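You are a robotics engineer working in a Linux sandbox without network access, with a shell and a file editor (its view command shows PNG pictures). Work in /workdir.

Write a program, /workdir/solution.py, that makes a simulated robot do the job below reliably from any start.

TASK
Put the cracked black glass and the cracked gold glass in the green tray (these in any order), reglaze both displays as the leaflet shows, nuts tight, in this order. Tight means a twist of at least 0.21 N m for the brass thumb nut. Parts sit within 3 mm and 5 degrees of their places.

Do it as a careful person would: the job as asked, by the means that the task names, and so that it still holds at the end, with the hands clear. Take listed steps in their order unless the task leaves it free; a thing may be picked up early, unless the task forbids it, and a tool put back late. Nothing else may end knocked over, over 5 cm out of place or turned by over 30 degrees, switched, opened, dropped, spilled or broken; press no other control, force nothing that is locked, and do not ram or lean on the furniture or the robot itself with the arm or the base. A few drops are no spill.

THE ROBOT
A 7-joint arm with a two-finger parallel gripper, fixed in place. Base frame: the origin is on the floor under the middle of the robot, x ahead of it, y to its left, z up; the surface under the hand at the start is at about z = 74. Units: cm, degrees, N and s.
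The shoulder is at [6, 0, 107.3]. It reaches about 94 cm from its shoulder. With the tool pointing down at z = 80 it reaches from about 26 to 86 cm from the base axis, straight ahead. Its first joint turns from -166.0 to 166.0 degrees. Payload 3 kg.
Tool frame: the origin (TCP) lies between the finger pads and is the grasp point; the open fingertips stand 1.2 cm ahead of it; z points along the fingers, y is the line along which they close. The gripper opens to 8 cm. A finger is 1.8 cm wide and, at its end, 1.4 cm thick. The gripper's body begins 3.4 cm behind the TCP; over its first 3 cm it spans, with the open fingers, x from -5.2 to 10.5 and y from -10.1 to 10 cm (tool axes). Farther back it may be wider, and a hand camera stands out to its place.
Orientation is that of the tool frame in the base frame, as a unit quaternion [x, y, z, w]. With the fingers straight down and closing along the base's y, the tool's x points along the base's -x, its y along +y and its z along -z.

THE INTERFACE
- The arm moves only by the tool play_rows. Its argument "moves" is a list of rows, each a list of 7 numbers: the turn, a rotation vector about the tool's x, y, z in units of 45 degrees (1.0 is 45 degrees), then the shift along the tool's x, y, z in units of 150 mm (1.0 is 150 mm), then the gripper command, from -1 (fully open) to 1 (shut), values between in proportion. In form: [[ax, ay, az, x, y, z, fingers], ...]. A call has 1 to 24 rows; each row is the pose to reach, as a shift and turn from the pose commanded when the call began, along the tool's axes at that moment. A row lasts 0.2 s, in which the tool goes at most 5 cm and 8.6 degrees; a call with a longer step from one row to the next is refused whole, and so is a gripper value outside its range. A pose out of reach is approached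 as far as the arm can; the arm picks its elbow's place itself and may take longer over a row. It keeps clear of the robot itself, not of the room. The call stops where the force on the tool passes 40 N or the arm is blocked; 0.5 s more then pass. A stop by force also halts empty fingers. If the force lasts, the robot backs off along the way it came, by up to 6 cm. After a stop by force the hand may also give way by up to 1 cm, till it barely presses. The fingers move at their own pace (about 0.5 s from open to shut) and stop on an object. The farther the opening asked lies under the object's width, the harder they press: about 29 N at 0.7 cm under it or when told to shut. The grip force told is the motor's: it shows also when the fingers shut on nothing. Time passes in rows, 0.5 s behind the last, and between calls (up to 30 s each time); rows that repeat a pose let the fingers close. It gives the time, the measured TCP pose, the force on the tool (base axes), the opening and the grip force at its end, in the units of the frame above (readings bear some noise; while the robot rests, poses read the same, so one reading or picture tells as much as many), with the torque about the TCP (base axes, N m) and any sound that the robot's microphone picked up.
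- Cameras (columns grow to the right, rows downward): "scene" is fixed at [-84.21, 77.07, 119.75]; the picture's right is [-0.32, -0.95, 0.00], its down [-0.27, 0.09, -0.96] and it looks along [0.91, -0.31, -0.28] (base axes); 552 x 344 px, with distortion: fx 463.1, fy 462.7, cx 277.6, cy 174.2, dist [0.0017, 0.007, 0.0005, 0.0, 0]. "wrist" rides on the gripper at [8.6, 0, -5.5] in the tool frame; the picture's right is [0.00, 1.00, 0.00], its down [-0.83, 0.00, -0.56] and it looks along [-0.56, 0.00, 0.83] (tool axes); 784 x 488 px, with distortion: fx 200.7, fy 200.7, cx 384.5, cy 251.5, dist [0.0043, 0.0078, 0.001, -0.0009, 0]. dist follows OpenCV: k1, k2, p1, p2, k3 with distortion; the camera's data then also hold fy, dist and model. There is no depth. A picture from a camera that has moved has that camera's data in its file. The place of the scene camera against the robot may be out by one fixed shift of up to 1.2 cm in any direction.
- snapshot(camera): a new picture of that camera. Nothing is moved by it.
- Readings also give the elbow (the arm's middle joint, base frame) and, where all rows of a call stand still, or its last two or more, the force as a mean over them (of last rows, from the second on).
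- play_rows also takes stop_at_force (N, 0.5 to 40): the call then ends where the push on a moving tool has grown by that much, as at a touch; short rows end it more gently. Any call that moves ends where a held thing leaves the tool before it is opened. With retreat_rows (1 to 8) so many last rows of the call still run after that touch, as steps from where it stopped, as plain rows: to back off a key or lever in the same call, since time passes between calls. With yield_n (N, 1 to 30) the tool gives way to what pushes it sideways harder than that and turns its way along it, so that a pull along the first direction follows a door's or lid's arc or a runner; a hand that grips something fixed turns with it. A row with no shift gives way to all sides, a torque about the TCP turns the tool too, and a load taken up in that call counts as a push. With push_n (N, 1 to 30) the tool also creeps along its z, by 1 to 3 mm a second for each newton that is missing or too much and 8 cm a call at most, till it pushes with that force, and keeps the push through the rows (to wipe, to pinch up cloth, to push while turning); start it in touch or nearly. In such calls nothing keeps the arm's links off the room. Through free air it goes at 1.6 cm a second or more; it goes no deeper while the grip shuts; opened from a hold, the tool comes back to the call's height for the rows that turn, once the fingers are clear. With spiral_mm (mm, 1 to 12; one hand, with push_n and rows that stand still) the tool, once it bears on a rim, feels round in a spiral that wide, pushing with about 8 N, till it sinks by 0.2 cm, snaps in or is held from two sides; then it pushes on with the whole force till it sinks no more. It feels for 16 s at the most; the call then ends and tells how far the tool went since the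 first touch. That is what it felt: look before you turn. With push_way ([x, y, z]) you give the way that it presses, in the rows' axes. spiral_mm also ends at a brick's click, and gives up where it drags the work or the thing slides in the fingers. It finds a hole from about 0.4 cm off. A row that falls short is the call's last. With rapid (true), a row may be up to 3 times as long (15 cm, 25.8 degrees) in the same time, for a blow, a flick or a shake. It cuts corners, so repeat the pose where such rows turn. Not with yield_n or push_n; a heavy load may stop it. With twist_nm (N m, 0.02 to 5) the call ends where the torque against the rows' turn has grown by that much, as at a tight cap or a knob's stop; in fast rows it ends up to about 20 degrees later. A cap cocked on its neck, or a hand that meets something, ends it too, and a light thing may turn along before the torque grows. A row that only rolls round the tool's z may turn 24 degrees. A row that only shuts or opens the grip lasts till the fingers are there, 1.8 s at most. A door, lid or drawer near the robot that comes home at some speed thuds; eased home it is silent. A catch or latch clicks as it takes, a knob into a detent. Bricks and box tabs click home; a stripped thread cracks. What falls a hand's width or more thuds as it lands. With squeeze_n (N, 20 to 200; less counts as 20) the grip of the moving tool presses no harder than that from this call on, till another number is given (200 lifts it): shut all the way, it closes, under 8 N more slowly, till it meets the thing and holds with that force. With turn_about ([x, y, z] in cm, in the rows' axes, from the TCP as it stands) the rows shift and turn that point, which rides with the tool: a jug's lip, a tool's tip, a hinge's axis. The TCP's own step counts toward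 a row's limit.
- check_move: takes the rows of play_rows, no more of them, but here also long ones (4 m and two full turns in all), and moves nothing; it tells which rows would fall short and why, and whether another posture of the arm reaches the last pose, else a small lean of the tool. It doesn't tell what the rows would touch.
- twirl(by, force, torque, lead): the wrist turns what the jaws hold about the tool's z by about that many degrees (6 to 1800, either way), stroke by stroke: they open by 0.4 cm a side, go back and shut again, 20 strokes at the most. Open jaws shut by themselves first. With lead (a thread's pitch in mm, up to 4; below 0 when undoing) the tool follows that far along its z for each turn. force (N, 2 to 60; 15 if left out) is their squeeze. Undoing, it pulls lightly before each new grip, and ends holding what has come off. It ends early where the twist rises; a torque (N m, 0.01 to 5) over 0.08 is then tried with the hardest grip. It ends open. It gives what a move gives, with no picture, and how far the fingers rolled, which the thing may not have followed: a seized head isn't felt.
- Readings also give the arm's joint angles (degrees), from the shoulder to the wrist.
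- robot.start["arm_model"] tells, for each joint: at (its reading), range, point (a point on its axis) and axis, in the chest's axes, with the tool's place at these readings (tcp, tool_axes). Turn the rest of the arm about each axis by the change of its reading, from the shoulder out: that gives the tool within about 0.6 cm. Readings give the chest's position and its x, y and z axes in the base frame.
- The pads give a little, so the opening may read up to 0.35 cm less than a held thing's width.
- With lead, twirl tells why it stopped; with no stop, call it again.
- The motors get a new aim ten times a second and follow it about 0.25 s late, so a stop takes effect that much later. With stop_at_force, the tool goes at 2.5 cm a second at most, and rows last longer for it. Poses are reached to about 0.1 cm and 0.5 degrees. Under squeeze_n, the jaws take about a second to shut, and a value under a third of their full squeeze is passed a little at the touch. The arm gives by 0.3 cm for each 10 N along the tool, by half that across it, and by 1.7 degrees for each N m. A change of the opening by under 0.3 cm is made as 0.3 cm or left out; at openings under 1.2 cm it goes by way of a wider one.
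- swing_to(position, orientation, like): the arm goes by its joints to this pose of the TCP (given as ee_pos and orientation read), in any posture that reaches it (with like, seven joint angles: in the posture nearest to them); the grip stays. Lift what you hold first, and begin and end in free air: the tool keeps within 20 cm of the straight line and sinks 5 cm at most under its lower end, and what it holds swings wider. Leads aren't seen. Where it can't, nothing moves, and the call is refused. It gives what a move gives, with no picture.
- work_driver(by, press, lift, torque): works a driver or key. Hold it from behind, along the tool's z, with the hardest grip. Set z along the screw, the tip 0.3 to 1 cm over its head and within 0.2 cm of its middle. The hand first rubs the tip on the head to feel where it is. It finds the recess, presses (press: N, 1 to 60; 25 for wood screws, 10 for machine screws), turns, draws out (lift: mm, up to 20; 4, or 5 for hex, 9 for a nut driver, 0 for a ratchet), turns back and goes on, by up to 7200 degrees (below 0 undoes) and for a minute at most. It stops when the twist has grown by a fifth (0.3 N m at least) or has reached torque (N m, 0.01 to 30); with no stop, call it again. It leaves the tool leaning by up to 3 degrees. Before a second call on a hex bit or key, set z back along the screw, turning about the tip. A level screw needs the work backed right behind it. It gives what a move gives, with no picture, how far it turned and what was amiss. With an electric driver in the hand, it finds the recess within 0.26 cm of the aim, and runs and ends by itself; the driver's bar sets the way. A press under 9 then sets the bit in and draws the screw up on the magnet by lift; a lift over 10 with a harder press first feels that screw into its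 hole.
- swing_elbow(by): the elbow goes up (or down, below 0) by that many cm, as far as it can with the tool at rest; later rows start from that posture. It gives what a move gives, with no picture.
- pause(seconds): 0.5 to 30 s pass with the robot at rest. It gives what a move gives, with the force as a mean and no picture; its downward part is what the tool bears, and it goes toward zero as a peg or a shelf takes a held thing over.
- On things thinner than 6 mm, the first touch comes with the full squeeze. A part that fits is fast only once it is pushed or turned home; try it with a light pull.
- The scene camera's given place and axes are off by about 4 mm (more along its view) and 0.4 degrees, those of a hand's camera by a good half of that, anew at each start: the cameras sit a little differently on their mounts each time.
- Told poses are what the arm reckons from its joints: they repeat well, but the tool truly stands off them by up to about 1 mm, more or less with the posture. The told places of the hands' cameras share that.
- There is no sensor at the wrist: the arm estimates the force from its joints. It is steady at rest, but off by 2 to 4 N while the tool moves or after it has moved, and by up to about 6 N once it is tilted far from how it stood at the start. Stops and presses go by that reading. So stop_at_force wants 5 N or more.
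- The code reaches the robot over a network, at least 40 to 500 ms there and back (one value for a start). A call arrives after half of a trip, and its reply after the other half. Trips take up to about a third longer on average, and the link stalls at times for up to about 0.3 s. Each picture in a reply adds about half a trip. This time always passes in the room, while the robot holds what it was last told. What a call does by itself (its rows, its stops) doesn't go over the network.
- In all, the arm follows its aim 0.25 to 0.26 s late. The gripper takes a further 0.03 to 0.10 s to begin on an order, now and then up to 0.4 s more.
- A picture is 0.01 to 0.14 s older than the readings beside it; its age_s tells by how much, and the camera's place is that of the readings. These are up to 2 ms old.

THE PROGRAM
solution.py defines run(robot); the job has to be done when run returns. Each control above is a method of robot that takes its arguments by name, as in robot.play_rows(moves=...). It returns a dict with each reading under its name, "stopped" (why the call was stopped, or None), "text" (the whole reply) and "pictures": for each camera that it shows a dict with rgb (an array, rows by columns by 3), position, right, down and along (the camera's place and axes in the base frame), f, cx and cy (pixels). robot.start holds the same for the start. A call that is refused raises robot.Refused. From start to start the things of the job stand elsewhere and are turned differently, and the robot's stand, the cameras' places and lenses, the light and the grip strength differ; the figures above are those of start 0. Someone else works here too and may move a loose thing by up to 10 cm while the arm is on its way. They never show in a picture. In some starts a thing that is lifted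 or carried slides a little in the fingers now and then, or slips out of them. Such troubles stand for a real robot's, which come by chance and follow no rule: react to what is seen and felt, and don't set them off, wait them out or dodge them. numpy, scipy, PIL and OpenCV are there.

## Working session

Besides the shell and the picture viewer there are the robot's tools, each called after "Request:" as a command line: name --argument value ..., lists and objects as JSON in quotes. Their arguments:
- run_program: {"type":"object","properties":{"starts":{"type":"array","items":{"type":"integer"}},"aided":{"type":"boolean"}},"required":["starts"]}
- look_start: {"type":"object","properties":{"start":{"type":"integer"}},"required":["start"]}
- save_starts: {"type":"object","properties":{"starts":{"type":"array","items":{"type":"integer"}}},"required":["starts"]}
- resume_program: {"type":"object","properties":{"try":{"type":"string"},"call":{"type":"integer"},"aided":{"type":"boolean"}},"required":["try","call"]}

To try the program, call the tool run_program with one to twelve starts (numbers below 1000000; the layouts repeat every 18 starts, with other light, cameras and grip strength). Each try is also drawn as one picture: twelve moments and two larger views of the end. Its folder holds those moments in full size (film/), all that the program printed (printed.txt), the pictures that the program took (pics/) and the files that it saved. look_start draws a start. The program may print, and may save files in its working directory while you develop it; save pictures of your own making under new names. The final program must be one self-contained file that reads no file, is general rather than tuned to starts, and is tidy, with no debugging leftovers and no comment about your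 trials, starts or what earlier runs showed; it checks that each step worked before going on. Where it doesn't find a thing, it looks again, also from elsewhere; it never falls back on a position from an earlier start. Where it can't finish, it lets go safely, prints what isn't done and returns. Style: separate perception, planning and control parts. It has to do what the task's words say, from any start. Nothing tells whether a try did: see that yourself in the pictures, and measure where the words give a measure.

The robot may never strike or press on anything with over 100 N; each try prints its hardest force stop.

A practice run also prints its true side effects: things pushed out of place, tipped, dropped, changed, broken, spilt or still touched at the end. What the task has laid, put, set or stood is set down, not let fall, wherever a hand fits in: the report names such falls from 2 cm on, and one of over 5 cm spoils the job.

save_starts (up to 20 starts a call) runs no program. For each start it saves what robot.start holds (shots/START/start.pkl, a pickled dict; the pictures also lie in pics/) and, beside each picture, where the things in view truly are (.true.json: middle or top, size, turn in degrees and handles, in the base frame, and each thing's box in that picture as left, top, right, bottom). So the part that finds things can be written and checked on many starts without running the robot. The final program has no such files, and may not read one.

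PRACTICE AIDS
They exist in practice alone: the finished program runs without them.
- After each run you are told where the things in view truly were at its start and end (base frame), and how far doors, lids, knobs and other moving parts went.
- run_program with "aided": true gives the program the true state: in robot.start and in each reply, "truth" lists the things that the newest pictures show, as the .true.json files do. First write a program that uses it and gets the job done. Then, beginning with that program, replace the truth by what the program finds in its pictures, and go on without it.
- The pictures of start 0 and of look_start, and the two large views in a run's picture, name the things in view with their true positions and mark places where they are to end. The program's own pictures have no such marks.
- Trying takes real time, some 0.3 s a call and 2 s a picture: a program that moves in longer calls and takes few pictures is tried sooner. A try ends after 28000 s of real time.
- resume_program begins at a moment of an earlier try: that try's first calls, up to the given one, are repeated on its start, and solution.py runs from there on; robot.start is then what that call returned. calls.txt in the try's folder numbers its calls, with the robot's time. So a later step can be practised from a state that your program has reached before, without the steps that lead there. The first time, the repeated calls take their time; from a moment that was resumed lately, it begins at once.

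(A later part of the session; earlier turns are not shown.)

Request:
run_program --starts '[108,109,111,115,117,122,121,124,114,119,113,123]' --aided true

```text
start 108: the program ran to its end; ended at 1130 s after 555 calls; force stops 0; side effects: none; picture: runs/029_start108/film.png
truly, at the start (base frame, cm): cracked black glass middle [14.1, 47.9, 76.8], turned -59.0 degrees; scrap top [30.2, 59.8, 74.4], turned 132.0 degrees; cracked gold glass middle [18.8, 40.0, 76.8], turned -59.0 degrees; bare display middle [12.8, 47.1, 76.6], turned -59.0 degrees; new white glass middle [45.7, 15.6, 76.6], turned -53.0 degrees; orange press pad middle [6.9, 56.6, 76.7], turned -20.0 degrees; black guide bar middle [54.4, 40.1, 74.7], turned -30.0 degrees; bare display middle [17.5, 39.2, 76.6], turned -59.0 degrees; new white glass middle [51.3, 8.3, 76.6], turned -53.0 degrees; orange press pad middle [18.6, 67.9, 76.7], turned -56.0 degrees; black guide bar middle [28.2, 21.6, 74.7], turned -55.0 degrees; clear press plate middle [69.1, 22.5, 75.7], turned -36.0 degrees; brass thumb nut middle [65.1, 8.4, 74.7], turned 166.0 degrees; brass thumb nut middle [57.5, -3.8, 74.7], turned 20.0 degrees; display rest middle [15.1, 43.1, 75.2], turned -59.0 degrees; bonding mould middle [39.2, 33.7, 76.8], turned -45.0 degrees
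truly, at the end (base frame, cm): cracked black glass middle [31.3, 58.7, 74.7], turned -48.0 degrees; scrap top [30.2, 59.8, 74.4], turned 132.0 degrees; cracked gold glass middle [29.2, 60.9, 74.5], turned -48.0 degrees; new white glass middle [42.1, 30.6, 76.9], turned -45.0 degrees; orange press pad middle [42.1, 30.7, 77.2], turned -45.0 degrees; black guide bar middle [43.6, 38.2, 76.7], turned -45.0 degrees; new white glass middle [36.2, 36.6, 76.9], turned -44.0 degrees; orange press pad middle [36.2, 36.6, 77.2], turned -45.0 degrees; black guide bar middle [34.6, 29.1, 76.7], turned 135.0 degrees; clear press plate middle [39.1, 33.6, 79.2], turned -45.0 degrees; brass thumb nut middle [46.1, 26.7, 79.0], turned -99.0 degrees; brass thumb nut middle [32.2, 40.5, 79.0], turned 101.0 degrees; bonding mould middle [39.1, 33.6, 76.8], turned -45.0 degrees; display rest middle [15.1, 43.1, 75.2], turned -59.0 degrees; green tray middle [30.2, 59.8, 75.2], turned 132.0 degrees; press pad rest middle [6.9, 56.6, 75.2], turned -20.0 degrees
Both displays are reglazed and the nuts are tight.

start 109: the program ran to its end; ended at 1225 s after 586 calls; force stops 0; side effects: none; picture: runs/029_start109/film.png
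truly, at the start (base frame, cm): cracked black glass middle [9.9, 62.6, 76.8], turned -45.0 degrees; scrap top [28.7, 66.5, 74.4], turned -133.0 degrees; cracked gold glass middle [16.4, 56.1, 76.8], turned -45.0 degrees; bare display middle [8.8, 61.4, 76.6], turned -45.0 degrees; new white glass middle [47.6, 29.9, 76.6], turned -46.0 degrees; orange press pad middle [0.5, 68.1, 76.7], turned -51.0 degrees; black guide bar middle [52.3, 57.9, 74.7], turned 118.0 degrees; bare display middle [15.3, 55.0, 76.6], turned -45.0 degrees; new white glass middle [53.9, 23.3, 76.6], turned -46.0 degrees; orange press pad middle [19.1, 83.8, 76.7], turned -35.0 degrees; black guide bar middle [25.6, 36.9, 74.7], turned 133.0 degrees; clear press plate middle [67.1, 36.1, 75.7], turned -25.0 degrees; brass thumb nut middle [51.0, 9.9, 74.7], turned 57.0 degrees; brass thumb nut middle [57.2, 12.9, 74.7], turned 116.0 degrees; display rest middle [12.0, 58.2, 75.2], turned -45.0 degrees; press pad rest middle [0.5, 68.1, 75.2], turned -51.0 degrees
truly, at the end (base frame, cm): cracked black glass middle [27.6, 65.5, 74.7], turned 47.0 degrees; scrap top [28.7, 66.5, 74.4], turned -133.0 degrees; cracked gold glass middle [29.6, 67.7, 74.5], turned 47.0 degrees; new white glass middle [42.2, 44.8, 76.9], turned -45.0 degrees; orange press pad middle [36.2, 50.8, 77.2], turned -45.0 degrees; black guide bar middle [43.8, 52.3, 76.7], turned -45.0 degrees; new white glass middle [36.2, 50.7, 76.9], turned -45.0 degrees; orange press pad middle [42.2, 44.8, 77.2], turned 135.0 degrees; black guide bar middle [34.6, 43.2, 76.7], turned 135.0 degrees; clear press plate middle [39.3, 47.7, 79.2], turned -45.0 degrees; brass thumb nut middle [32.2, 54.6, 79.0], turned 144.0 degrees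; brass thumb nut middle [46.2, 40.8, 79.0], turned -166.0 degrees; bonding mould middle [39.2, 47.7, 76.8], turned -45.0 degrees; green tray middle [28.7, 66.5, 75.2], turned -133.0 degrees; display rest middle [12.0, 58.2, 75.2], turned -45.0 degrees; press pad rest middle [19.1, 83.7, 75.2], turned -35.0 degrees
Both displays are reglazed and the nuts are tight.

start 111: the program ran to its end; ended at 296 s after 196 calls; force stops 0; side effects: none; picture: runs/029_start111/film.png
truly, at the start (base frame, cm): cracked black glass middle [38.9, 36.4, 76.8], turned -86.0 degrees; scrap top [66.1, 29.1, 74.4], turned -93.0 degrees; cracked gold glass middle [39.6, 27.2, 76.8], turned -86.0 degrees; bare display middle [37.3, 36.2, 76.6], turned -86.0 degrees; new white glass middle [44.0, -15.2, 76.6], turned -85.0 degrees; orange press pad middle [40.3, 46.1, 76.7], turned -108.0 degrees; black guide bar middle [67.6, 5.7, 74.7], turned -108.0 degrees; bare display middle [38.0, 27.1, 76.6], turned -86.0 degrees; new white glass middle [44.7, -24.4, 76.6], turned -85.0 degrees; orange press pad middle [68.0, 47.1, 76.7], turned -101.0 degrees; black guide bar middle [36.2, 6.2, 74.7], turned 108.0 degrees; clear press plate middle [63.8, -22.3, 75.7], turned 112.0 degrees; brass thumb nut middle [33.0, -27.8, 74.7], turned 129.0 degrees; brass thumb nut middle [32.5, -17.7, 74.7], turned 82.0 degrees; display rest middle [37.6, 31.7, 75.2], turned -86.0 degrees; press pad rest middle [40.3, 46.1, 75.2], turned -108.0 degrees
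truly, at the end (base frame, cm): cracked black glass middle [66.2, 27.6, 74.7], turned -93.0 degrees; scrap top [66.1, 29.1, 74.4], turned -93.0 degrees; cracked gold glass middle [66.3, 30.7, 74.5], turned -92.0 degrees; bare display middle [51.5, 10.3, 76.7], turned -90.0 degrees; new white glass middle [48.4, -8.1, 75.1], turned -90.0 degrees; orange press pad middle [40.3, 46.1, 76.7], turned -108.0 degrees; black guide bar middle [57.9, 6.1, 76.7], turned -90.0 degrees; bare display middle [51.4, 1.9, 76.7], turned -90.0 degrees; new white glass middle [44.7, -24.4, 76.6], turned -85.0 degrees; orange press pad middle [68.0, 47.1, 76.7], turned -101.0 degrees; black guide bar middle [45.2, 6.1, 76.7], turned 90.0 degrees; clear press plate middle [63.8, -22.3, 75.7], turned 112.0 degrees; brass thumb nut middle [33.0, -27.8, 74.7], turned 129.0 degrees; brass thumb nut middle [32.5, -17.7, 74.7], turned 82.0 degrees; new glass rest middle [44.4, -19.8, 75.2], turned -85.0 degrees; bonding mould middle [51.5, 6.1, 76.8], turned -90.0 degrees
Stopped: the new white glass lies where the hand cannot take it. Not done: lay the new glasses; lay the press pads; set the press plate over the studs; put the nuts on the studs; tighten the nuts.

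start 115: the program ran to its end; ended at 1183 s after 538 calls; force stops 0; side effects: none; picture: runs/029_start115/film.png
truly, at the start (base frame, cm): cracked black glass middle [14.8, 49.5, 76.8], turned -44.0 degrees; scrap top [33.2, 60.0, 74.4], turned -36.0 degrees; cracked gold glass middle [21.4, 43.1, 76.8], turned -44.0 degrees; bare display middle [13.7, 48.3, 76.6], turned -44.0 degrees; new white glass middle [42.9, 12.5, 76.6], turned -37.0 degrees; orange press pad middle [2.8, 55.3, 76.7], turned -71.0 degrees; black guide bar middle [49.7, 48.8, 74.7], turned -55.0 degrees; bare display middle [20.3, 42.0, 76.6], turned -44.0 degrees; new white glass middle [50.3, 7.0, 76.6], turned -37.0 degrees; orange press pad middle [19.5, 72.5, 76.7], turned -47.0 degrees; black guide bar middle [24.6, 27.5, 74.7], turned -27.0 degrees; clear press plate middle [65.5, 22.7, 75.7], turned -125.0 degrees; brass thumb nut middle [54.4, -1.8, 74.7], turned 34.0 degrees; brass thumb nut middle [62.0, 3.3, 74.7], turned -77.0 degrees; press pad rest middle [2.8, 55.3, 75.2], turned -71.0 degrees; display rest middle [17.0, 45.2, 75.2], turned -44.0 degrees
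truly, at the end (base frame, cm): cracked black glass middle [31.8, 61.1, 74.7], turned -36.0 degrees; scrap top [33.0, 60.1, 74.4], turned -35.0 degrees; cracked gold glass middle [34.4, 59.2, 74.5], turned -35.0 degrees; new white glass middle [42.1, 30.7, 76.9], turned -45.0 degrees; orange press pad middle [42.2, 30.7, 77.2], turned -45.0 degrees; black guide bar middle [43.6, 38.2, 76.7], turned -45.0 degrees; new white glass middle [36.1, 36.7, 76.9], turned -45.0 degrees; orange press pad middle [36.3, 36.6, 77.2], turned -45.0 degrees; black guide bar middle [34.6, 29.2, 76.7], turned 135.0 degrees; clear press plate middle [39.2, 33.6, 79.2], turned -45.0 degrees; brass thumb nut middle [32.2, 40.6, 79.0], turned 126.0 degrees; brass thumb nut middle [46.0, 26.7, 79.0], turned -5.0 degrees; bonding mould middle [39.1, 33.7, 76.8], turned -45.0 degrees; display rest middle [17.0, 45.2, 75.2], turned -44.0 degrees; green tray middle [33.0, 60.1, 75.2], turned -35.0 degrees; press pad rest middle [2.8, 55.3, 75.2], turned -71.0 degrees
Both displays are reglazed and the nuts are tight.

start 117: the program ran to its end; ended at 1173 s after 491 calls; force stops 0; side effects: none; picture: runs/029_start117/film.png
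truly, at the start (base frame, cm): cracked black glass middle [40.0, 39.3, 76.8], turned -76.0 degrees; scrap top [64.1, 35.3, 74.4], turned -112.0 degrees; cracked gold glass middle [42.1, 30.3, 76.8], turned -76.0 degrees; bare display middle [38.4, 38.9, 76.6], turned -76.0 degrees; new white glass middle [42.2, -9.6, 76.6], turned -88.0 degrees; orange press pad middle [43.7, 50.8, 76.7], turned -105.0 degrees; black guide bar middle [67.2, 11.9, 74.7], turned -116.0 degrees; bare display middle [40.6, 30.0, 76.6], turned -76.0 degrees; new white glass middle [42.6, -18.8, 76.6], turned -88.0 degrees; orange press pad middle [61.6, 53.7, 76.7], turned -79.0 degrees; black guide bar middle [34.3, 12.1, 74.7], turned -88.0 degrees; clear press plate middle [59.2, -18.1, 75.7], turned 96.0 degrees; brass thumb nut middle [41.2, -27.7, 74.7], turned 131.0 degrees; brass thumb nut middle [32.2, -14.3, 74.7], turned 80.0 degrees; new glass rest middle [42.4, -14.2, 75.2], turned -88.0 degrees; bonding mould middle [51.5, 11.1, 76.8], turned -90.0 degrees
truly, at the end (base frame, cm): cracked black glass middle [63.6, 33.8, 74.7], turned -113.0 degrees; scrap top [64.1, 35.3, 74.4], turned -113.0 degrees; cracked gold glass middle [64.8, 36.6, 74.5], turned -112.0 degrees; new white glass middle [51.5, 6.9, 76.9], turned -90.0 degrees; orange press pad middle [51.5, 6.9, 77.2], turned -90.0 degrees; black guide bar middle [57.9, 11.1, 76.7], turned -90.0 degrees; bare display middle [51.6, 6.9, 76.7], turned -90.0 degrees; new white glass middle [51.5, 15.3, 76.9], turned -90.0 degrees; orange press pad middle [51.5, 15.2, 77.2], turned -90.0 degrees; black guide bar middle [45.1, 11.1, 76.7], turned 90.0 degrees; clear press plate middle [51.5, 11.1, 79.2], turned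 90.0 degrees; brass thumb nut middle [51.5, 20.9, 79.0], turned -128.0 degrees; brass thumb nut middle [51.5, 1.3, 79.0], turned -166.0 degrees; bonding mould middle [51.5, 11.1, 76.8], turned -90.0 degrees; display rest middle [39.5, 34.4, 75.2], turned -76.0 degrees; green tray middle [64.1, 35.3, 75.2], turned -113.0 degrees
Both displays are reglazed and the nuts are tight.

start 122: the program ran to its end; ended at 1105 s after 485 calls; force stops 0; side effects: none; picture: runs/029_start122/film.png
truly, at the start (base frame, cm): cracked black glass middle [18.0, 50.8, 76.8], turned -43.0 degrees; scrap top [31.6, 60.0, 74.4], turned -45.0 degrees; cracked gold glass middle [24.8, 44.6, 76.8], turned -43.0 degrees; bare display middle [17.0, 49.6, 76.6], turned -43.0 degrees; new white glass middle [56.5, 16.9, 76.6], turned -25.0 degrees; orange press pad middle [9.5, 61.0, 76.7], turned -18.0 degrees; black guide bar middle [51.0, 53.1, 74.7], turned -4.0 degrees; bare display middle [23.7, 43.4, 76.6], turned -43.0 degrees; new white glass middle [64.8, 13.0, 76.6], turned -25.0 degrees; orange press pad middle [21.0, 71.0, 76.7], turned -50.0 degrees; black guide bar middle [28.5, 28.9, 74.7], turned 130.0 degrees; clear press plate middle [71.1, 29.1, 75.7], turned -44.0 degrees; brass thumb nut middle [55.5, 3.4, 74.7], turned 28.0 degrees; brass thumb nut middle [37.8, 14.8, 74.7], turned -63.0 degrees; display rest middle [20.3, 46.5, 75.2], turned -43.0 degrees; press pad rest middle [9.5, 61.0, 75.2], turned -18.0 degrees
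truly, at the end (base frame, cm): cracked black glass middle [30.7, 61.2, 74.7], turned -45.0 degrees; scrap top [31.6, 60.0, 74.4], turned -45.0 degrees; cracked gold glass middle [32.9, 59.2, 74.5], turned -45.0 degrees; new white glass middle [45.8, 34.2, 76.9], turned -45.0 degrees; orange press pad middle [39.9, 40.0, 77.2], turned -45.0 degrees; black guide bar middle [47.3, 41.7, 76.7], turned -44.0 degrees; new white glass middle [39.9, 40.1, 76.9], turned -45.0 degrees; orange press pad middle [45.9, 34.2, 77.2], turned -45.0 degrees; black guide bar middle [38.3, 32.6, 76.7], turned 136.0 degrees; clear press plate middle [42.8, 37.2, 79.2], turned -44.0 degrees; brass thumb nut middle [35.8, 44.0, 79.0], turned 128.0 degrees; brass thumb nut middle [49.8, 30.2, 79.0], turned -36.0 degrees; bonding mould middle [42.8, 37.1, 76.8], turned -45.0 degrees; new glass rest middle [60.7, 14.9, 75.2], turned -25.0 degrees; display rest middle [20.3, 46.5, 75.2], turned -43.0 degrees; leaflet middle [67.7, 62.2, 87.3], turned -45.0 degrees
Stopped: row 1 steps farther than a row can; nothing moved. Not done: tighten the nuts.

start 121: the program ran to its end; ended at 1675 s after 854 calls; force stops 0; side effects: none; picture: runs/029_start121/film.png
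truly, at the start (base frame, cm): cracked black glass middle [43.1, 34.0, 76.8], turned -87.0 degrees; scrap top [59.9, 27.3, 74.4], turned 88.0 degrees; cracked gold glass middle [43.7, 24.8, 76.8], turned -87.0 degrees; bare display middle [41.5, 33.9, 76.6], turned -87.0 degrees; new white glass middle [46.6, -17.6, 76.6], turned -86.0 degrees; orange press pad middle [38.4, 43.3, 76.7], turned -89.0 degrees; black guide bar middle [65.1, 3.2, 74.7], turned -101.0 degrees; bare display middle [42.1, 24.7, 76.6], turned -87.0 degrees; new white glass middle [47.2, -26.8, 76.6], turned -86.0 degrees; orange press pad middle [56.7, 47.1, 76.7], turned -98.0 degrees; black guide bar middle [33.7, 3.6, 74.7], turned 95.0 degrees; clear press plate middle [68.7, -24.9, 75.7], turned -179.0 degrees; brass thumb nut middle [44.4, -34.9, 74.7], turned 15.0 degrees; brass thumb nut middle [33.9, -20.5, 74.7], turned 90.0 degrees; bonding mould middle [51.5, 6.1, 76.8], turned -90.0 degrees; display rest middle [41.8, 29.3, 75.2], turned -87.0 degrees
truly, at the end (base frame, cm): cracked black glass middle [60.0, 25.8, 74.7], turned -92.0 degrees; scrap top [59.9, 27.3, 74.4], turned 88.0 degrees; cracked gold glass middle [60.1, 28.8, 74.5], turned -92.0 degrees; new white glass middle [51.6, 1.8, 76.9], turned -90.0 degrees; orange press pad middle [51.6, 2.0, 77.2], turned -90.0 degrees; black guide bar middle [57.9, 6.1, 76.7], turned -90.0 degrees; new white glass middle [51.6, 10.2, 76.9], turned -90.0 degrees; orange press pad middle [51.5, 10.2, 77.2], turned -90.0 degrees; black guide bar middle [45.1, 6.0, 76.7], turned 90.0 degrees; clear press plate middle [51.5, 6.1, 79.2], turned -90.0 degrees; brass thumb nut middle [51.5, 15.9, 79.0], turned 97.0 degrees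; brass thumb nut middle [51.5, -3.7, 79.0], turned -169.0 degrees; bonding mould middle [51.5, 6.1, 76.8], turned -90.0 degrees; new glass rest middle [46.9, -22.2, 75.2], turned -86.0 degrees; leaflet middle [81.8, 12.9, 87.3], turned -93.0 degrees; green tray middle [59.9, 27.3, 75.2], turned 88.0 degrees
Both displays are reglazed and the nuts are tight.

start 124: the program ran to its end; ended at 345 s after 202 calls; force stops 0; side effects: none; picture: runs/029_start124/film.png
truly, at the start (base frame, cm): cracked black glass middle [9.5, 57.2, 76.8], turned -50.0 degrees; scrap top [25.1, 69.7, 74.4], turned -43.0 degrees; cracked gold glass middle [15.4, 50.1, 76.8], turned -50.0 degrees; bare display middle [8.3, 56.2, 76.6], turned -50.0 degrees; new white glass middle [40.8, 21.0, 76.6], turned -31.0 degrees; orange press pad middle [-0.4, 61.9, 76.7], turned -36.0 degrees; black guide bar middle [49.5, 56.4, 74.7], turned 109.0 degrees; bare display middle [14.2, 49.1, 76.6], turned -50.0 degrees; new white glass middle [48.7, 16.3, 76.6], turned -31.0 degrees; orange press pad middle [9.3, 75.3, 76.7], turned -71.0 degrees; black guide bar middle [28.9, 32.3, 74.7], turned 140.0 degrees; clear press plate middle [61.4, 31.6, 75.7], turned -45.0 degrees; brass thumb nut middle [57.0, 13.2, 74.7], turned -40.0 degrees; brass thumb nut middle [52.6, 9.0, 74.7], turned 116.0 degrees; new glass rest middle [44.7, 18.6, 75.2], turned -31.0 degrees; bonding mould middle [35.6, 44.3, 76.8], turned -45.0 degrees
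truly, at the end (base frame, cm): cracked black glass middle [24.2, 70.8, 74.7], turned -43.0 degrees; scrap top [25.1, 69.7, 74.4], turned -43.0 degrees; cracked gold glass middle [26.4, 68.8, 74.5], turned -43.0 degrees; bare display middle [32.6, 47.3, 76.7], turned -45.0 degrees; new white glass middle [40.8, 21.0, 76.6], turned -31.0 degrees; orange press pad middle [-0.4, 61.9, 76.7], turned -36.0 degrees; black guide bar middle [49.5, 56.4, 74.7], turned 109.0 degrees; bare display middle [38.6, 41.3, 76.7], turned -45.0 degrees; new white glass middle [48.7, 16.3, 76.6], turned -31.0 degrees; orange press pad middle [9.3, 75.3, 76.7], turned -71.0 degrees; black guide bar middle [22.6, 33.3, 75.2], turned 150.0 degrees; clear press plate middle [61.4, 31.6, 75.7], turned -45.0 degrees; brass thumb nut middle [57.0, 13.2, 74.7], turned -40.0 degrees; brass thumb nut middle [52.6, 9.0, 74.7], turned 116.0 degrees; new glass rest middle [44.7, 18.6, 75.2], turned -31.0 degrees; bonding mould middle [35.6, 44.3, 76.8], turned -45.0 degrees
Stopped: the black guide bar was not found. Not done: set the guide bars on their dowels; lay the new glasses; lay the press pads; set the press plate over the studs; put the nuts on the studs; tighten the nuts.

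start 114: the program ran to its end; ended at 1271 s after 539 calls; force stops 0; side effects: none; picture: runs/029_start114/film.png
truly, at the start (base frame, cm): cracked black glass middle [11.0, 55.9, 76.8], turned -50.0 degrees; scrap top [26.5, 68.5, 74.4], turned -127.0 degrees; cracked gold glass middle [16.9, 48.9, 76.8], turned -50.0 degrees; bare display middle [9.8, 54.8, 76.6], turned -50.0 degrees; new white glass middle [44.2, 21.3, 76.6], turned -49.0 degrees; orange press pad middle [3.0, 65.0, 76.7], turned -17.0 degrees; black guide bar middle [50.0, 52.4, 74.7], turned 154.0 degrees; bare display middle [15.7, 47.8, 76.6], turned -50.0 degrees; new white glass middle [50.3, 14.4, 76.6], turned -49.0 degrees; orange press pad middle [16.8, 83.3, 76.7], turned -32.0 degrees; black guide bar middle [23.6, 33.7, 74.7], turned 138.0 degrees; clear press plate middle [59.4, 31.7, 75.7], turned -45.0 degrees; brass thumb nut middle [56.3, 11.1, 74.7], turned -49.0 degrees; brass thumb nut middle [73.4, 49.0, 74.7], turned 163.0 degrees; display rest middle [12.7, 51.3, 75.2], turned -50.0 degrees; press pad rest middle [3.0, 65.0, 75.2], turned -17.0 degrees
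truly, at the end (base frame, cm): cracked black glass middle [25.4, 67.4, 74.7], turned 53.0 degrees; scrap top [26.5, 68.5, 74.4], turned -127.0 degrees; cracked gold glass middle [27.3, 69.8, 74.5], turned 53.0 degrees; new white glass middle [38.6, 41.2, 76.9], turned -45.0 degrees; orange press pad middle [38.5, 41.2, 77.2], turned -46.0 degrees; black guide bar middle [40.1, 48.7, 76.7], turned -45.0 degrees; new white glass middle [32.6, 47.2, 76.9], turned -46.0 degrees; orange press pad middle [32.7, 47.2, 77.2], turned 135.0 degrees; black guide bar middle [31.0, 39.7, 76.7], turned 135.0 degrees; clear press plate middle [35.7, 44.3, 79.2], turned -45.0 degrees; brass thumb nut middle [42.5, 37.3, 79.0], turned 33.0 degrees; brass thumb nut middle [28.7, 51.2, 79.0], turned 121.0 degrees; bonding mould middle [35.6, 44.3, 76.8], turned -45.0 degrees; display rest middle [12.7, 51.3, 75.2], turned -50.0 degrees; green tray middle [26.5, 68.5, 75.2], turned -127.0 degrees; press pad rest middle [3.0, 65.1, 75.2], turned -17.0 degrees
Both displays are reglazed and the nuts are tight.

start 119: the program ran to its end; ended at 1170 s after 555 calls; force stops 0; side effects: none; picture: runs/029_start119/film.png
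truly, at the start (base frame, cm): cracked black glass middle [27.0, 65.1, 76.8], turned -41.0 degrees; scrap top [42.2, 74.5, 74.4], turned -47.0 degrees; cracked gold glass middle [33.9, 59.2, 76.8], turned -41.0 degrees; bare display middle [25.9, 63.9, 76.6], turned -41.0 degrees; new white glass middle [52.1, 27.7, 76.6], turned -46.0 degrees; orange press pad middle [9.2, 66.7, 76.7], turned -79.0 degrees; black guide bar middle [57.4, 61.0, 74.7], turned -54.0 degrees; bare display middle [32.9, 57.9, 76.6], turned -41.0 degrees; new white glass middle [58.5, 21.2, 76.6], turned -46.0 degrees; orange press pad middle [24.9, 79.1, 76.7], turned -56.0 degrees; black guide bar middle [37.0, 34.5, 74.7], turned 137.0 degrees; clear press plate middle [75.4, 33.4, 75.7], turned -96.0 degrees; brass thumb nut middle [59.4, 11.2, 74.7], turned -82.0 degrees; brass thumb nut middle [66.2, 19.1, 74.7], turned 50.0 degrees; bonding mould middle [46.2, 47.8, 76.8], turned -45.0 degrees; new glass rest middle [55.3, 24.4, 75.2], turned -46.0 degrees
truly, at the end (base frame, cm): cracked black glass middle [43.2, 73.3, 74.7], turned 133.0 degrees; scrap top [42.2, 74.5, 74.4], turned -47.0 degrees; cracked gold glass middle [41.2, 75.6, 74.5], turned 133.0 degrees; new white glass middle [49.3, 44.9, 76.9], turned -45.0 degrees; orange press pad middle [43.3, 50.7, 77.2], turned -45.0 degrees; black guide bar middle [50.8, 52.3, 76.7], turned -45.0 degrees; bare display middle [49.2, 44.8, 76.7], turned -45.0 degrees; new white glass middle [43.3, 50.8, 76.9], turned -45.0 degrees; orange press pad middle [49.3, 44.8, 77.2], turned 134.0 degrees; black guide bar middle [41.7, 43.3, 76.7], turned 135.0 degrees; clear press plate middle [46.2, 47.9, 79.2], turned -45.0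 degrees; brass thumb nut middle [39.3, 54.8, 79.0], turned 17.0 degrees; brass thumb nut middle [53.1, 40.8, 79.0], turned 110.0 degrees; bonding mould middle [46.2, 47.8, 76.8], turned -45.0 degrees; display rest middle [29.4, 60.9, 75.2], turned -41.0 degrees; green tray middle [42.2, 74.5, 75.2], turned -47.0 degrees
Both displays are reglazed and the nuts are tight.

start 113: the program ran to its end; ended at 1919 s after 780 calls; force stops 0; side effects: none; picture: runs/029_start113/film.png
truly, at the start (base frame, cm): cracked black glass middle [19.2, 53.1, 76.8], turned -51.0 degrees; scrap top [32.1, 63.7, 74.4], turned 51.0 degrees; cracked gold glass middle [25.0, 45.9, 76.8], turned -51.0 degrees; bare display middle [18.0, 52.1, 76.6], turned -51.0 degrees; new white glass middle [56.0, 21.9, 76.6], turned -60.0 degrees; orange press pad middle [11.8, 63.0, 76.7], turned -51.0 degrees; black guide bar middle [65.1, 44.0, 74.7], turned 152.0 degrees; bare display middle [23.8, 44.9, 76.6], turned -51.0 degrees; new white glass middle [60.6, 13.9, 76.6], turned -60.0 degrees; orange press pad middle [20.7, 74.2, 76.7], turned -53.0 degrees; black guide bar middle [39.2, 25.7, 74.7], turned 143.0 degrees; clear press plate middle [79.5, 27.9, 75.7], turned -128.0 degrees; brass thumb nut middle [68.5, 5.9, 74.7], turned -173.0 degrees; brass thumb nut middle [51.8, 8.2, 74.7], turned -101.0 degrees; bonding mould middle [46.2, 40.7, 76.8], turned -45.0 degrees; display rest middle [20.9, 48.5, 75.2], turned -51.0 degrees
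truly, at the end (base frame, cm): cracked black glass middle [31.1, 62.5, 74.7], turned 51.0 degrees; scrap top [32.1, 63.7, 74.4], turned 51.0 degrees; cracked gold glass middle [33.0, 64.8, 74.5], turned 51.0 degrees; bare display middle [42.9, 43.4, 76.7], turned -43.0 degrees; new white glass middle [48.9, 37.6, 76.9], turned -44.0 degrees; orange press pad middle [49.0, 37.7, 77.2], turned -43.0 degrees; black guide bar middle [50.3, 45.2, 76.7], turned -44.0 degrees; new white glass middle [42.9, 43.4, 76.9], turned -43.0 degrees; orange press pad middle [42.9, 43.4, 77.2], turned -43.0 degrees; black guide bar middle [41.5, 35.9, 76.7], turned 137.0 degrees; clear press plate middle [45.9, 40.5, 79.2], turned -43.0 degrees; brass thumb nut middle [39.5, 48.1, 79.7], turned -48.0 degrees; brass thumb nut middle [53.0, 33.8, 79.8], turned 44.0 degrees; new glass rest middle [58.3, 17.9, 75.2], turned -60.0 degrees; bonding mould middle [45.9, 40.5, 76.8], turned -43.0 degrees
Stopped: the brass thumb nut was not found. Not done: put the nuts on the studs; tighten the nuts.

start 123: the program ran to its end; ended at 1161 s after 542 calls; force stops 0; side effects: none; picture: runs/029_start123/film.png
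truly, at the start (base frame, cm): cracked black glass middle [21.6, 59.1, 76.8], turned -47.0 degrees; scrap top [37.6, 66.3, 74.4], turned -45.0 degrees; cracked gold glass middle [27.9, 52.3, 76.8], turned -47.0 degrees; bare display middle [20.4, 58.0, 76.6], turned -47.0 degrees; new white glass middle [53.7, 23.0, 76.6], turned -45.0 degrees; orange press pad middle [16.5, 67.9, 76.7], turned -51.0 degrees; black guide bar middle [62.9, 50.5, 74.7], turned -43.0 degrees; bare display middle [26.7, 51.3, 76.6], turned -47.0 degrees; new white glass middle [60.3, 16.5, 76.6], turned -45.0 degrees; orange press pad middle [31.0, 83.2, 76.7], turned -42.0 degrees; black guide bar middle [38.9, 33.4, 74.7], turned 120.0 degrees; clear press plate middle [77.3, 31.6, 75.7], turned -96.0 degrees; brass thumb nut middle [68.7, 14.7, 74.7], turned 112.0 degrees; brass thumb nut middle [66.9, 7.9, 74.7], turned -60.0 degrees; new glass rest middle [57.0, 19.8, 75.2], turned -45.0 degrees; bonding mould middle [49.8, 44.3, 76.8], turned -45.0 degrees
truly, at the end (base frame, cm): cracked black glass middle [36.6, 67.5, 74.7], turned -45.0 degrees; scrap top [37.6, 66.3, 74.4], turned -45.0 degrees; cracked gold glass middle [38.8, 65.5, 74.5], turned -45.0 degrees; bare display middle [46.8, 47.3, 76.7], turned -45.0 degrees; new white glass middle [52.7, 41.4, 76.9], turned -45.0 degrees; orange press pad middle [52.7, 41.5, 77.2], turned -45.0 degrees; black guide bar middle [54.3, 48.9, 76.7], turned -44.0 degrees; new white glass middle [46.8, 47.3, 76.9], turned -45.0 degrees; orange press pad middle [46.8, 47.3, 77.2], turned 136.0 degrees; black guide bar middle [45.2, 39.8, 76.7], turned 136.0 degrees; clear press plate middle [49.8, 44.2, 79.2], turned 136.0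 degrees; brass thumb nut middle [56.8, 37.5, 79.0], turned 174.0 degrees; brass thumb nut middle [42.8, 51.2, 79.0], turned 25.0 degrees; bonding mould middle [49.8, 44.3, 76.8], turned -45.0 degrees; new glass rest middle [57.0, 19.8, 75.2], turned -45.0 degrees; leaflet middle [67.1, 72.1, 87.3], turned -37.0 degrees
Both displays are reglazed and the nuts are tight.
```

```bash
cd /workdir; python3 dev/st.py 029 | cut -c1-600; tail -8 runs/029_start111/trace.txt | cut -c1-170; tail -5 runs/029_start124/trace.txt | cut -c1-170; tail -12 runs/029_start122/trace.txt | cut -c1-200; grep RESISTS runs/029_start1{08,09,15}/trace.txt | cut -c14-200
```

```text
029_start108 guiba:g[DROP]F thunu:g..s. thunu:[short][short] real 1295s c
029_start109 whigl:g..s..s..s...F prepa:gL12...F thunu:g..s. thunu:g..s.[short][short] real 1411s c
029_start111 blagl:(+0.2) whigl:g[DROP]F real 279s cp
029_start113 whigl:g..s... thunu:g..s@. thunu:g..s@..s@..s@..s@..s@..s@..s@..s@..s@.PsFg..s@..s@..s@..s@..s@..s@..s@..s@..s@.PFg..s@..s@..s@..s@..s@..s@..s@..s@..s@.PsFNFg..s@..s@..s@..s@..s@.(-0.2).s@..@..s@.(+0.6)..F real 2581s c
029_start114 prepa:gL6... thunu:g..s. thunu:gL18...[short][short][short][short][short][short][short][short][short] real 1344s c
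029_start115 guiba:gL4... whigl:g..s. prepl:g..s@. thunu:[short][short] real 1320s c
029_start117 thunu:g..s. thunu:g..s.[short][short] real 1214s c
029_start119 golgl:gL6... guiba:gL4... whigl:g..s....s..s... whigl:.s....s... thunu:g..s. thunu:[short][short][short] real 1297s c
029_start121 guiba:gL13... prepl:g..s@. thunu:g..s@. thunu:g..s@.[short][short][short][short][short][short][short][short][short][short][short]s[short][short][short]s[short][short][short][short][short][short][short][short][short][short][short][short] real 1942s c
029_start122 guiba:g[DROP]F whigl:g..s... thunu:g..s. thunu:g..s@.[short][DROP] real 1132s c
029_start123 whigl:g..s..s..s... prepa:gL18... prepl:NFgL12... thunu:g..s. thunu:g..s. real 1289s c
029_start124 guiba:g[DROP]FNFgFgF real 303s cp
  grasp h90 [ 0.    2.   -0.75] lean 0 open 7.2
  #188 refresh      (21.29 -7.53 0.44 y4.7 t-0.0,0.0) m0.98 moved 0.06/0.0 err[ 0.01 -0.02]
  #191 STOP travel<go_to<carry: in row 9: the held thing left the tool; the commanded pose is  F=[2.0, 0.5, -0.1] w=4.96
  put_back holding=False
  LOOK_FOR new white glass #191
   found (14.21 -3.10 -1.02 y0.1 t-0.1,21.3)
  put_back holding=False
real 279s cpu 18s pictures 62
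  #176 refresh      (-1.47 -16.98 -1.62 y15.0 t0.9,0.3) m0.46 moved 0.09/2.5 err[0.23 0.43]
  put_back holding=False
  LOOK_FOR black guide bar #179
  put_back holding=False
real 303s cpu 31s pictures 69
  #440 gap 0.01 (-9.80 -0.01 2.26 y-5.8 t0.1,0.0)
  RESISTS True 31.6 -5/6 13/6 -2/6 2/6 7/6 9/6 13/6 23/6 22/6 13/6 20/8 12/13 9/13 -16/10 -18/162 -19/162
  #464 gap 0.06 (9.79 -0.00 2.31 y2.4 t-0.0,-0.1)
  #465 twirl 150 rolled 150.0 strokes 2 z80.07 q7 94.4 t1074.7 
  #470 gap 0.03 (9.80 -0.01 2.28 y15.0 t0.1,0.0)
  #483 SHORT spy<resists_turning<_resists t by 0.2 cm and 4.0 degrees)
joints allow a turn about the tool's z of: [0.0, -330.0]
chest position: [-0.02, 0.01, 107.3]
chest axes: [[1.0, 0.0, 0.0003], [0.0, 1.0, -0.0001], [-0.0003, 0.0001, 1.0]]
  put_back holding=False
  #485 STOP spy<lift<withdraw: in row 11: the held thing left the tool; the commanded pose is F=[1.0, -0.2, -1.1] w=1.3
real 1132s cpu 22s pictures 119
t108/trace.txt:  RESISTS True 28.2 6/6 20/6 48/9 38/12 28/14 16/14 15/12 16/7 2/7 22/11 27/12 31/14 32/12 7/9 3/169 5/169
t108/trace.txt:  RESISTS False 26.1 21/6 19/6 6/6 2/6 6/6 13/6 8/6 -4/6 13/6 16/6 19/6 8/6 16/7 16/6 23/166 28/166
t108/trace.txt:  RESISTS True 26.3 7/12 9/10 46/7 18/10 22/12 22/14 3/12 -16/10 1/7 14/10 24/12 -1/14 -3/12 -3/10 -7/170 0/170
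t108/trace.txt:  RESISTS True 28.7 29/6 34/6 46/6 40/10 30/14 11/14 8/12 -2/9 26/6 35/10 37/12 11/14 10/12 10/12 15/163 15/163
t108/trace.txt:  RESISTS True 26.1 -12/6 32/9 24/12 15/14 13/12 -1/11 6/7 26/9 30/12 24/14 15/12 3/10 2/7 26/9 -2/178 2/178
t109/trace.txt:  RESISTS True 35.4 27/5 31/5 42/5 43/5 54/5 54/5 69/5 63/9 66/12 43/12 38/12 25/9 51/5 75/5 26/165 32/165
t109/trace.txt:  RESISTS False 35.6 36/5 42/5 36/5 37/5 36/5 34/5 23/5 31/5 38/5 47/5 43/5 34/5 27/5 26/5 18/165 23/165
t109/trace.txt:  RESISTS True 35.7 19/5 57/9 59/12 49/12 46/9 24/5 81/5 67/9 33/12 21/12 39/9 36/5 68/5 63/9 27/169 32/169
t109/trace.txt:  RESISTS True 35.4 48/5 81/5 75/9 56/12 45/12 37/12 35/9 39/5 58/9 52/12 60/12 15/12 20/9 27/5 39/165 23/165
t109/trace.txt:  RESISTS True 35.8 37/5 79/9 59/12 48/12 22/12 32/9 58/5 65/9 59/12 46/12 38/12 32/9 51/5 80/9 26/169 27/169
t115/trace.txt:  RESISTS False 23.4 19/11 18/11 19/11 17/11 24/11 32/11 31/14 22/14 32/14 26/14 12/9 38/9 50/9 38/14 26/172 11/172
t115/trace.txt:  RESISTS False 23.4 9/6 7/6 8/6 10/6 15/6 12/6 12/6 16/6 16/6 12/6 11/6 14/6 5/6 6/6 3/167 18/167
t115/trace.txt:  RESISTS True 23.8 26/16 23/14 3/11 -3/9 27/11 28/14 22/16 25/14 1/11 -7/9 46/9 29/14 18/14 29/14 19/175 21/175
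t115/trace.txt:  RESISTS True 23.6 9/9 27/9 27/9 23/9 23/9 23/9 38/9 38/11 32/11 15/14 12/14 15/14 1/11 8/11 16/170 8/170
t115/trace.txt:  RESISTS True 23.4 19/14 21/14 7/11 -6/9 47/9 31/14 39/16 14/14 8/11 22/9 34/9 46/14 16/14 28/14 17/175 3/175
```

```bash
cd /workdir && sed -n '/^clear press plate/,$p' runs/029_start113/trace.txt | head -42 | cut -c1-175; sed -n '/^brass/,$p' runs/029_start121/trace.txt | grep -v "^joints allow\|^chest" | head -60 | cut -c1-175
```

```text
clear press plate at (32.50 14.14 -2.05 y97.1 t0.2,-0.1) t=532.5 #283
  #286 refresh      (32.63 14.44 -2.03 y96.7 t-0.1,0.0) m0.73 moved 0.32/0.4 err[ 0.   -0.05]
  #288 refresh      (32.62 14.45 -2.02 y96.8 t-0.1,0.0) m0.70 moved 0.03/0.1 err[ 0.01 -0.03]
  grasp h-60 [ 0.  -0.   1.5] lean 0 open 4.2
  #294 refresh      (32.61 14.45 -2.01 y96.7 t-0.1,0.1) m0.74 moved 0.01/0.1 err[ 0.01 -0.03]
  #298 measure_hold (0.01 -0.02 5.61 y180.0 t0.1,-0.2) m0.75 moved 0.03/0.4 err[ 0.03 -0.09] hold[0.01 0.01 2.76]
  #300 measure_hold (0.03 -0.01 3.95 y-179.7 t0.0,-0.1) m0.80 moved 0.01/0.1 err[0.04 0.01] hold[0.01 0.01 2.77]
  #305 measure_hold (-0.02 -0.02 1.48 y-179.5 t0.2,0.2) m0.78 moved 0.03/0.7 err[ 0.01 -0.07] hold[ 0.03 -0.    2.77]
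  #308 check        (0.00 0.00 1.42 y-179.5 t0.1,-0.2) m0.86 moved 0.05/0.5 err[ 0.04 -0.07]
brass thumb nut at (26.85 -19.12 -2.05 y6.7 t0.0,0.0) t=581.8 #308
  #312 refresh      (26.87 -19.05 -2.01 y6.8 t0.0,-0.0) m0.78 moved 0.07/0.1 err[-0.07  0.06]
  grasp h-45 [-0.    0.    0.25] lean 0 open 4.3
  #318 refresh      (26.87 -19.05 -2.01 y6.7 t0.0,0.0) m0.81 moved 0.01/0.2 err[-0.06  0.06]
  #323 measure_hold (9.74 0.03 5.58 y150.3 t0.5,0.6) m0.92 moved 0.01/0.7 err[-0.07 -0.03] hold[ 0.02 -0.    1.48]
  #325 measure_hold (9.76 -0.04 3.91 y151.0 t0.2,-0.1) m0.84 moved 0.00/0.6 err[-0.1 -0.1] hold[ 0.02 -0.    1.48]
  #329 STOP lower<place<transfer: in row 4: the force on the tool changed by as much as was aske F=[1.0, 1.0, 1.0] w=2.85
  #330 SPIRAL z80.55 t643.3 stopped in row 3: it sank and bears again, or is held from two sides; the commanded pose is now the measured one ['the tool went since the first to
  #331 measure_hold (9.82 -0.05 3.00 y150.2 t0.1,0.0) m0.84 moved 0.01/0.8 err[ 0.04 -0.05] hold[ 0.03 -0.01  1.48]
  #334 check        (9.82 0.02 2.95 y150.9 t0.2,0.1) m1.00 moved 0.12/0.8 err[ 0.08 -0.  ]
brass thumb nut at (40.32 -8.96 -2.04 y11.6 t0.0,0.0) t=648.4 #334
  #337 refresh      (40.36 -8.90 -1.99 y10.7 t-0.0,0.0) m0.92 moved 0.07/0.8 err[-0.05 -0.01]
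  grasp h-30 [-0.   -0.    0.25] lean 0 open 4.3
  #343 refresh      (40.34 -8.91 -2.00 y9.6 t-0.0,-0.0) m0.81 moved 0.02/1.1 err[-0.07 -0.01]
  #349 measure_hold (-9.86 0.04 5.37 y149.7 t0.1,0.1) m0.72 moved 0.25/0.5 err[-0.   -0.06] hold[-0.   -0.    1.74]
  #351 measure_hold (-9.71 -0.04 3.96 y149.6 t-0.0,0.3) m0.86 moved 0.01/0.2 err[-0.06 -0.12] hold[-0.   -0.01  1.74]
  #355 STOP lower<place<transfer: in row 3: the force on the tool changed by as much as was aske F=[0.9, 0.5, 2.9] w=2.85
  #356 SPIRAL z80.81 t706.5 stopped in row 3: it sank and bears again, or is held from two sides; the commanded pose is now the measured one ['the tool went since the first to
  #357 measure_hold (-9.72 -0.35 3.06 y149.7 t1.5,2.2) m0.88 moved 0.11/3.6 err[-0.08 -0.14] hold[ 0.08 -0.01  1.68]
  #360 measure_hold (-9.89 0.04 3.94 y150.0 t-1.0,-1.0) m0.88 moved 0.04/1.5 err[-0.03 -0.04] hold[ 0.05 -0.02  1.71]
  #364 STOP lower<place<transfer: in row 3: the force on the tool changed by as much as was aske F=[0.9, 0.4, 2.5] w=2.85
  #365 SPIRAL z80.79 t725.8 stopped in row 3: it sank and bears again, or is held from two sides; the commanded pose is now the measured one ['the tool went since the first to
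  #366 measure_hold (-9.74 -0.35 3.01 y150.2 t0.1,0.4) m0.86 moved 0.01/0.4 err[-0.   -0.02] hold[ 0.06 -0.02  1.7 ]
  #369 measure_hold (-9.85 0.06 3.85 y150.5 t-0.1,-0.3) m0.76 moved 0.01/0.4 err[ 0.02 -0.05] hold[ 0.05 -0.02  1.71]
  #373 STOP lower<place<transfer: in row 3: the force on the tool changed by as much as was aske F=[0.6, 0.7, 1.9] w=2.85
  #374 SPIRAL z81.45 t755.2 None ['the tool went since the first touch: [-0.18, -0.22, -0.01]']
  #375 measure_hold (-9.78 -0.26 3.69 y149.3 t1.1,2.9) m0.95 moved 0.08/3.2 err[ 0.04 -0.13] hold[ 0.12 -0.03  1.68]
  #378 measure_hold (-9.94 0.14 3.98 y150.2 t-0.7,-0.8) m0.80 moved 0.03/1.1 err[ 0.01 -0.03] hold[ 0.1  -0.03  1.69]
  #382 STOP lower<place<transfer: in row 3: the force on the tool changed by as much as was aske F=[0.2, 0.3, 2.4] w=2.85
  #383 SPIRAL z81.45 t784.2 None ['the tool went since the first touch: [-0.18, -0.22, -0.02]']
  #384 measure_hold (-9.89 -0.15 3.69 y150.0 t0.4,0.6) m0.76 moved 0.02/1.0 err[ 0.04 -0.07] hold[ 0.11 -0.03  1.68]
  #387 measure_hold (-9.76 0.09 3.99 y150.0 t-0.0,0.1) m0.72 moved 0.01/0.2 err[-0.   -0.09] hold[ 0.12 -0.04  1.68]
  #391 STOP lower<place<transfer: in row 3: the force on the tool changed by as much as was aske F=[0.5, 0.1, 3.4] w=2.85
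brass thumb nut at (26.52 -17.58 -2.03 y6.7 t0.0,0.0) t=511.5 #300
  #304 refresh      (26.56 -17.61 -2.01 y7.2 t0.0,0.0) m0.88 moved 0.05/0.4 err[ 0.   -0.01]
  grasp h-45 [ 0.   -0.    0.25] lean 0 open 4.3
  #310 refresh      (26.56 -17.62 -2.00 y8.4 t-0.0,0.0) m0.87 moved 0.00/1.2 err[-0.   -0.01]
  #315 measure_hold (9.80 -0.01 5.70 y151.3 t0.0,0.4) m0.96 moved 0.01/1.6 err[-0.01  0.06] hold[-0.03 -0.    1.47]
  #317 measure_hold (9.83 -0.01 3.98 y151.5 t-0.3,0.4) m0.92 moved 0.00/1.1 err[-0.    0.03] hold[-0.03 -0.01  1.47]
  #321 STOP lower<place<transfer: in row 3: the force on the tool changed by as much as was aske F=[-0.9, 1.0, 2.2] w=2.92
  #322 SPIRAL z80.53 t553.7 stopped in row 3: it sank and bears again, or is held from two sides; the commanded pose is now the measured one ['the tool went since the first to
  #323 measure_hold (9.77 -0.11 3.01 y150.7 t0.4,0.6) m0.88 moved 0.03/1.1 err[-0.  0.] hold[-0.01 -0.01  1.5 ]
  #326 check        (9.76 -0.02 2.92 y151.6 t-0.1,0.7) m1.00 moved 0.16/1.0 err[0.08 0.  ]
brass thumb nut at (40.89 -7.08 -2.03 y-0.1 t0.0,0.0) t=558.2 #326
  #329 refresh      (40.93 -7.11 -2.01 y-0.2 t0.0,0.0) m0.94 moved 0.04/0.1 err[0.02 0.04]
  grasp h-0 [-0.    0.    0.25] lean 0 open 4.3
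  #335 refresh      (40.92 -7.12 -1.99 y-0.1 t-0.0,0.0) m0.83 moved 0.02/0.1 err[0.01 0.04]
  #341 measure_hold (-9.80 0.09 5.67 y120.3 t0.3,1.2) m0.81 moved 0.02/1.2 err[-0.02 -0.04] hold[-0.03  0.    1.42]
  #343 measure_hold (-9.79 -0.05 3.97 y119.7 t0.1,3.2) m0.81 moved 0.03/2.9 err[-0.06 -0.04] hold[0.   0.   1.42]
  #347 STOP lower<place<transfer: in row 3: the force on the tool changed by as much as was aske F=[0.4, 0.8, 0.6] w=2.88
  #348 SPIRAL z80.44 t600.3 stopped in row 3: it sank and bears again, or is held from two sides; the commanded pose is now the measured one ['the tool went since the first to
  #349 measure_hold (-9.84 -0.12 3.00 y120.4 t0.1,0.8) m0.78 moved 0.02/1.1 err[-0.03  0.01] hold[0.02 0.01 1.42]
  #352 check        (-9.89 -0.03 2.93 y120.5 t-0.2,0.9) m0.83 moved 0.16/0.4 err[0.06 0.05]
  #359 gap 0.73 (9.78 -0.01 2.98 y-0.6 t0.0,-0.1)
  #360 twirl 900 rolled 900.0 strokes 6 z80.28 q7 90.8 t669.0 
  #364 SHORT settle<gap_under<tighten_nuts shoulder); short by 0.1 cm and 6.0 degrees)
  #365 SHORT settle<gap_under<tighten_nuts shoulder); short by 0.1 cm and 4.0 degrees)
  #366 SHORT settle<gap_under<tighten_nuts shoulder); short by 0.2 cm and 3.0 degrees)
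  #367 SHORT lower<gap_under<tighten_nuts shoulder); short by 0.3 cm and 3.0 degrees)
  #367 gap 0.48 (9.80 -0.01 2.73 y-1.9 t0.1,0.0)
  #368 twirl 900 rolled 0.0 strokes 0 z81.49 q7 -209.7 t688.5 the jaws are shut, and hold nothing
  #376 gap 0.73 (-9.81 -0.02 2.98 y-1.8 t0.1,-0.1)
  #377 twirl 900 rolled 900.0 strokes 6 z80.36 q7 92.7 t755.5 
  #381 SHORT settle<gap_under<tighten_nuts r); short by 0.2 cm and 4.0 degrees)
  #382 SHORT settle<gap_under<tighten_nuts shoulder); short by 0.1 cm and 4.0 degrees)
  #383 SHORT settle<gap_under<tighten_nuts shoulder); short by 0.2 cm and 3.0 degrees)
  #384 SHORT lower<gap_under<tighten_nuts shoulder); short by 0.6 cm and 6.0 degrees)
  #384 gap 0.48 (-9.81 -0.02 2.73 y11.7 t0.1,-0.0)
  #385 twirl 900 rolled 0.0 strokes 0 z81.48 q7 -209.7 t775.5 the jaws are shut, and hold nothing
  #387 SHORT settle<gap_under<tighten_nuts shoulder); short by 0.5 cm and 2.0 degrees)
  #388 SHORT settle<gap_under<tighten_nuts shoulder); short by 0.5 cm and 2.0 degrees)
  #389 SHORT settle<gap_under<tighten_nuts shoulder); short by 0.5 cm and 2.0 degrees)
  #390 STOP lower<gap_under<tighten_nuts: in row 3: the force on the tool changed by as much as was aske F=[-0.5, -1.4, 3.2] w=0.0
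  #390 gap 0.55 (-9.81 -0.01 2.80 y0.9 t0.0,-0.0)
  #391 twirl 150 rolled 0.0 strokes 0 z81.49 q7 -209.4 t782.4 the jaws are shut, and hold nothing
  #393 SHORT settle<gap_under<tighten_nuts shoulder); short by 0.4 cm and 2.0 degrees)
  #394 SHORT settle<gap_under<tighten_nuts shoulder); short by 0.5 cm and 2.0 degrees)
  #395 SHORT settle<gap_under<tighten_nuts shoulder); short by 0.4 cm and 2.0 degrees)
  #396 STOP lower<gap_under<tighten_nuts: in row 3: the force on the tool changed by as much as was aske F=[-0.7, -1.0, 2.8] w=0.0
  #396 gap 0.57 (-9.81 -0.01 2.82 y1.7 t0.0,-0.0)
  RESISTS False 4.6 5/-280 -11/-280 7/-280 -10/-280 -5/-280 -14/-280 -16/-280 -20/-280 -9/-280 -3/-280 -1/-280 -15/-280 0/-280 -11/-280 -10/-280 -16/-280
  #420 gap 0.41 (9.77 -0.02 2.66 y-1.3 t0.1,-0.1)
  #421 twirl 150 rolled 150.0 strokes 2 z80.31 q7 60.5 t836.3 
  #426 gap 0.45 (9.79 -0.03 2.70 y16.3 t0.1,-0.0)
  #440 SHORT spy<resists_turning<_resists t by 0.1 cm and 5.0 degrees)
  RESISTS False 32.5 -5/12 -8/12 -10/12 0/12 13/12 -2/12 3/12 -6/8 -11/4 -8/4 -5/4 -3/4 1/4 7/4 7/174 10/174
  #450 gap 0.38 (-9.81 -0.00 2.63 y-0.8 t0.0,-0.0)
  #451 twirl 150 rolled 150.0 strokes 2 z80.28 q7 60.7 t893.1 
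  #456 gap 0.43 (-9.79 -0.00 2.68 y14.1 t0.0,0.1)
  #470 SHORT spy<resists_turning<_resists t by 0.2 cm and 6.0 degrees)
  RESISTS False 32.4 -13/4 -5/4 -1/4 -20/4 -3/4 -30/4 -7/4 0/4 2/4 13/4 0/4 0/4 -7/4 -8/4 -8/166 6/166
  #479 gap 0.45 (9.82 0.02 2.70 y14.5 t-0.1,0.1)
  #480 twirl 150 rolled 150.0 strokes 2 z80.38 q7 59.7 t948.4 
```

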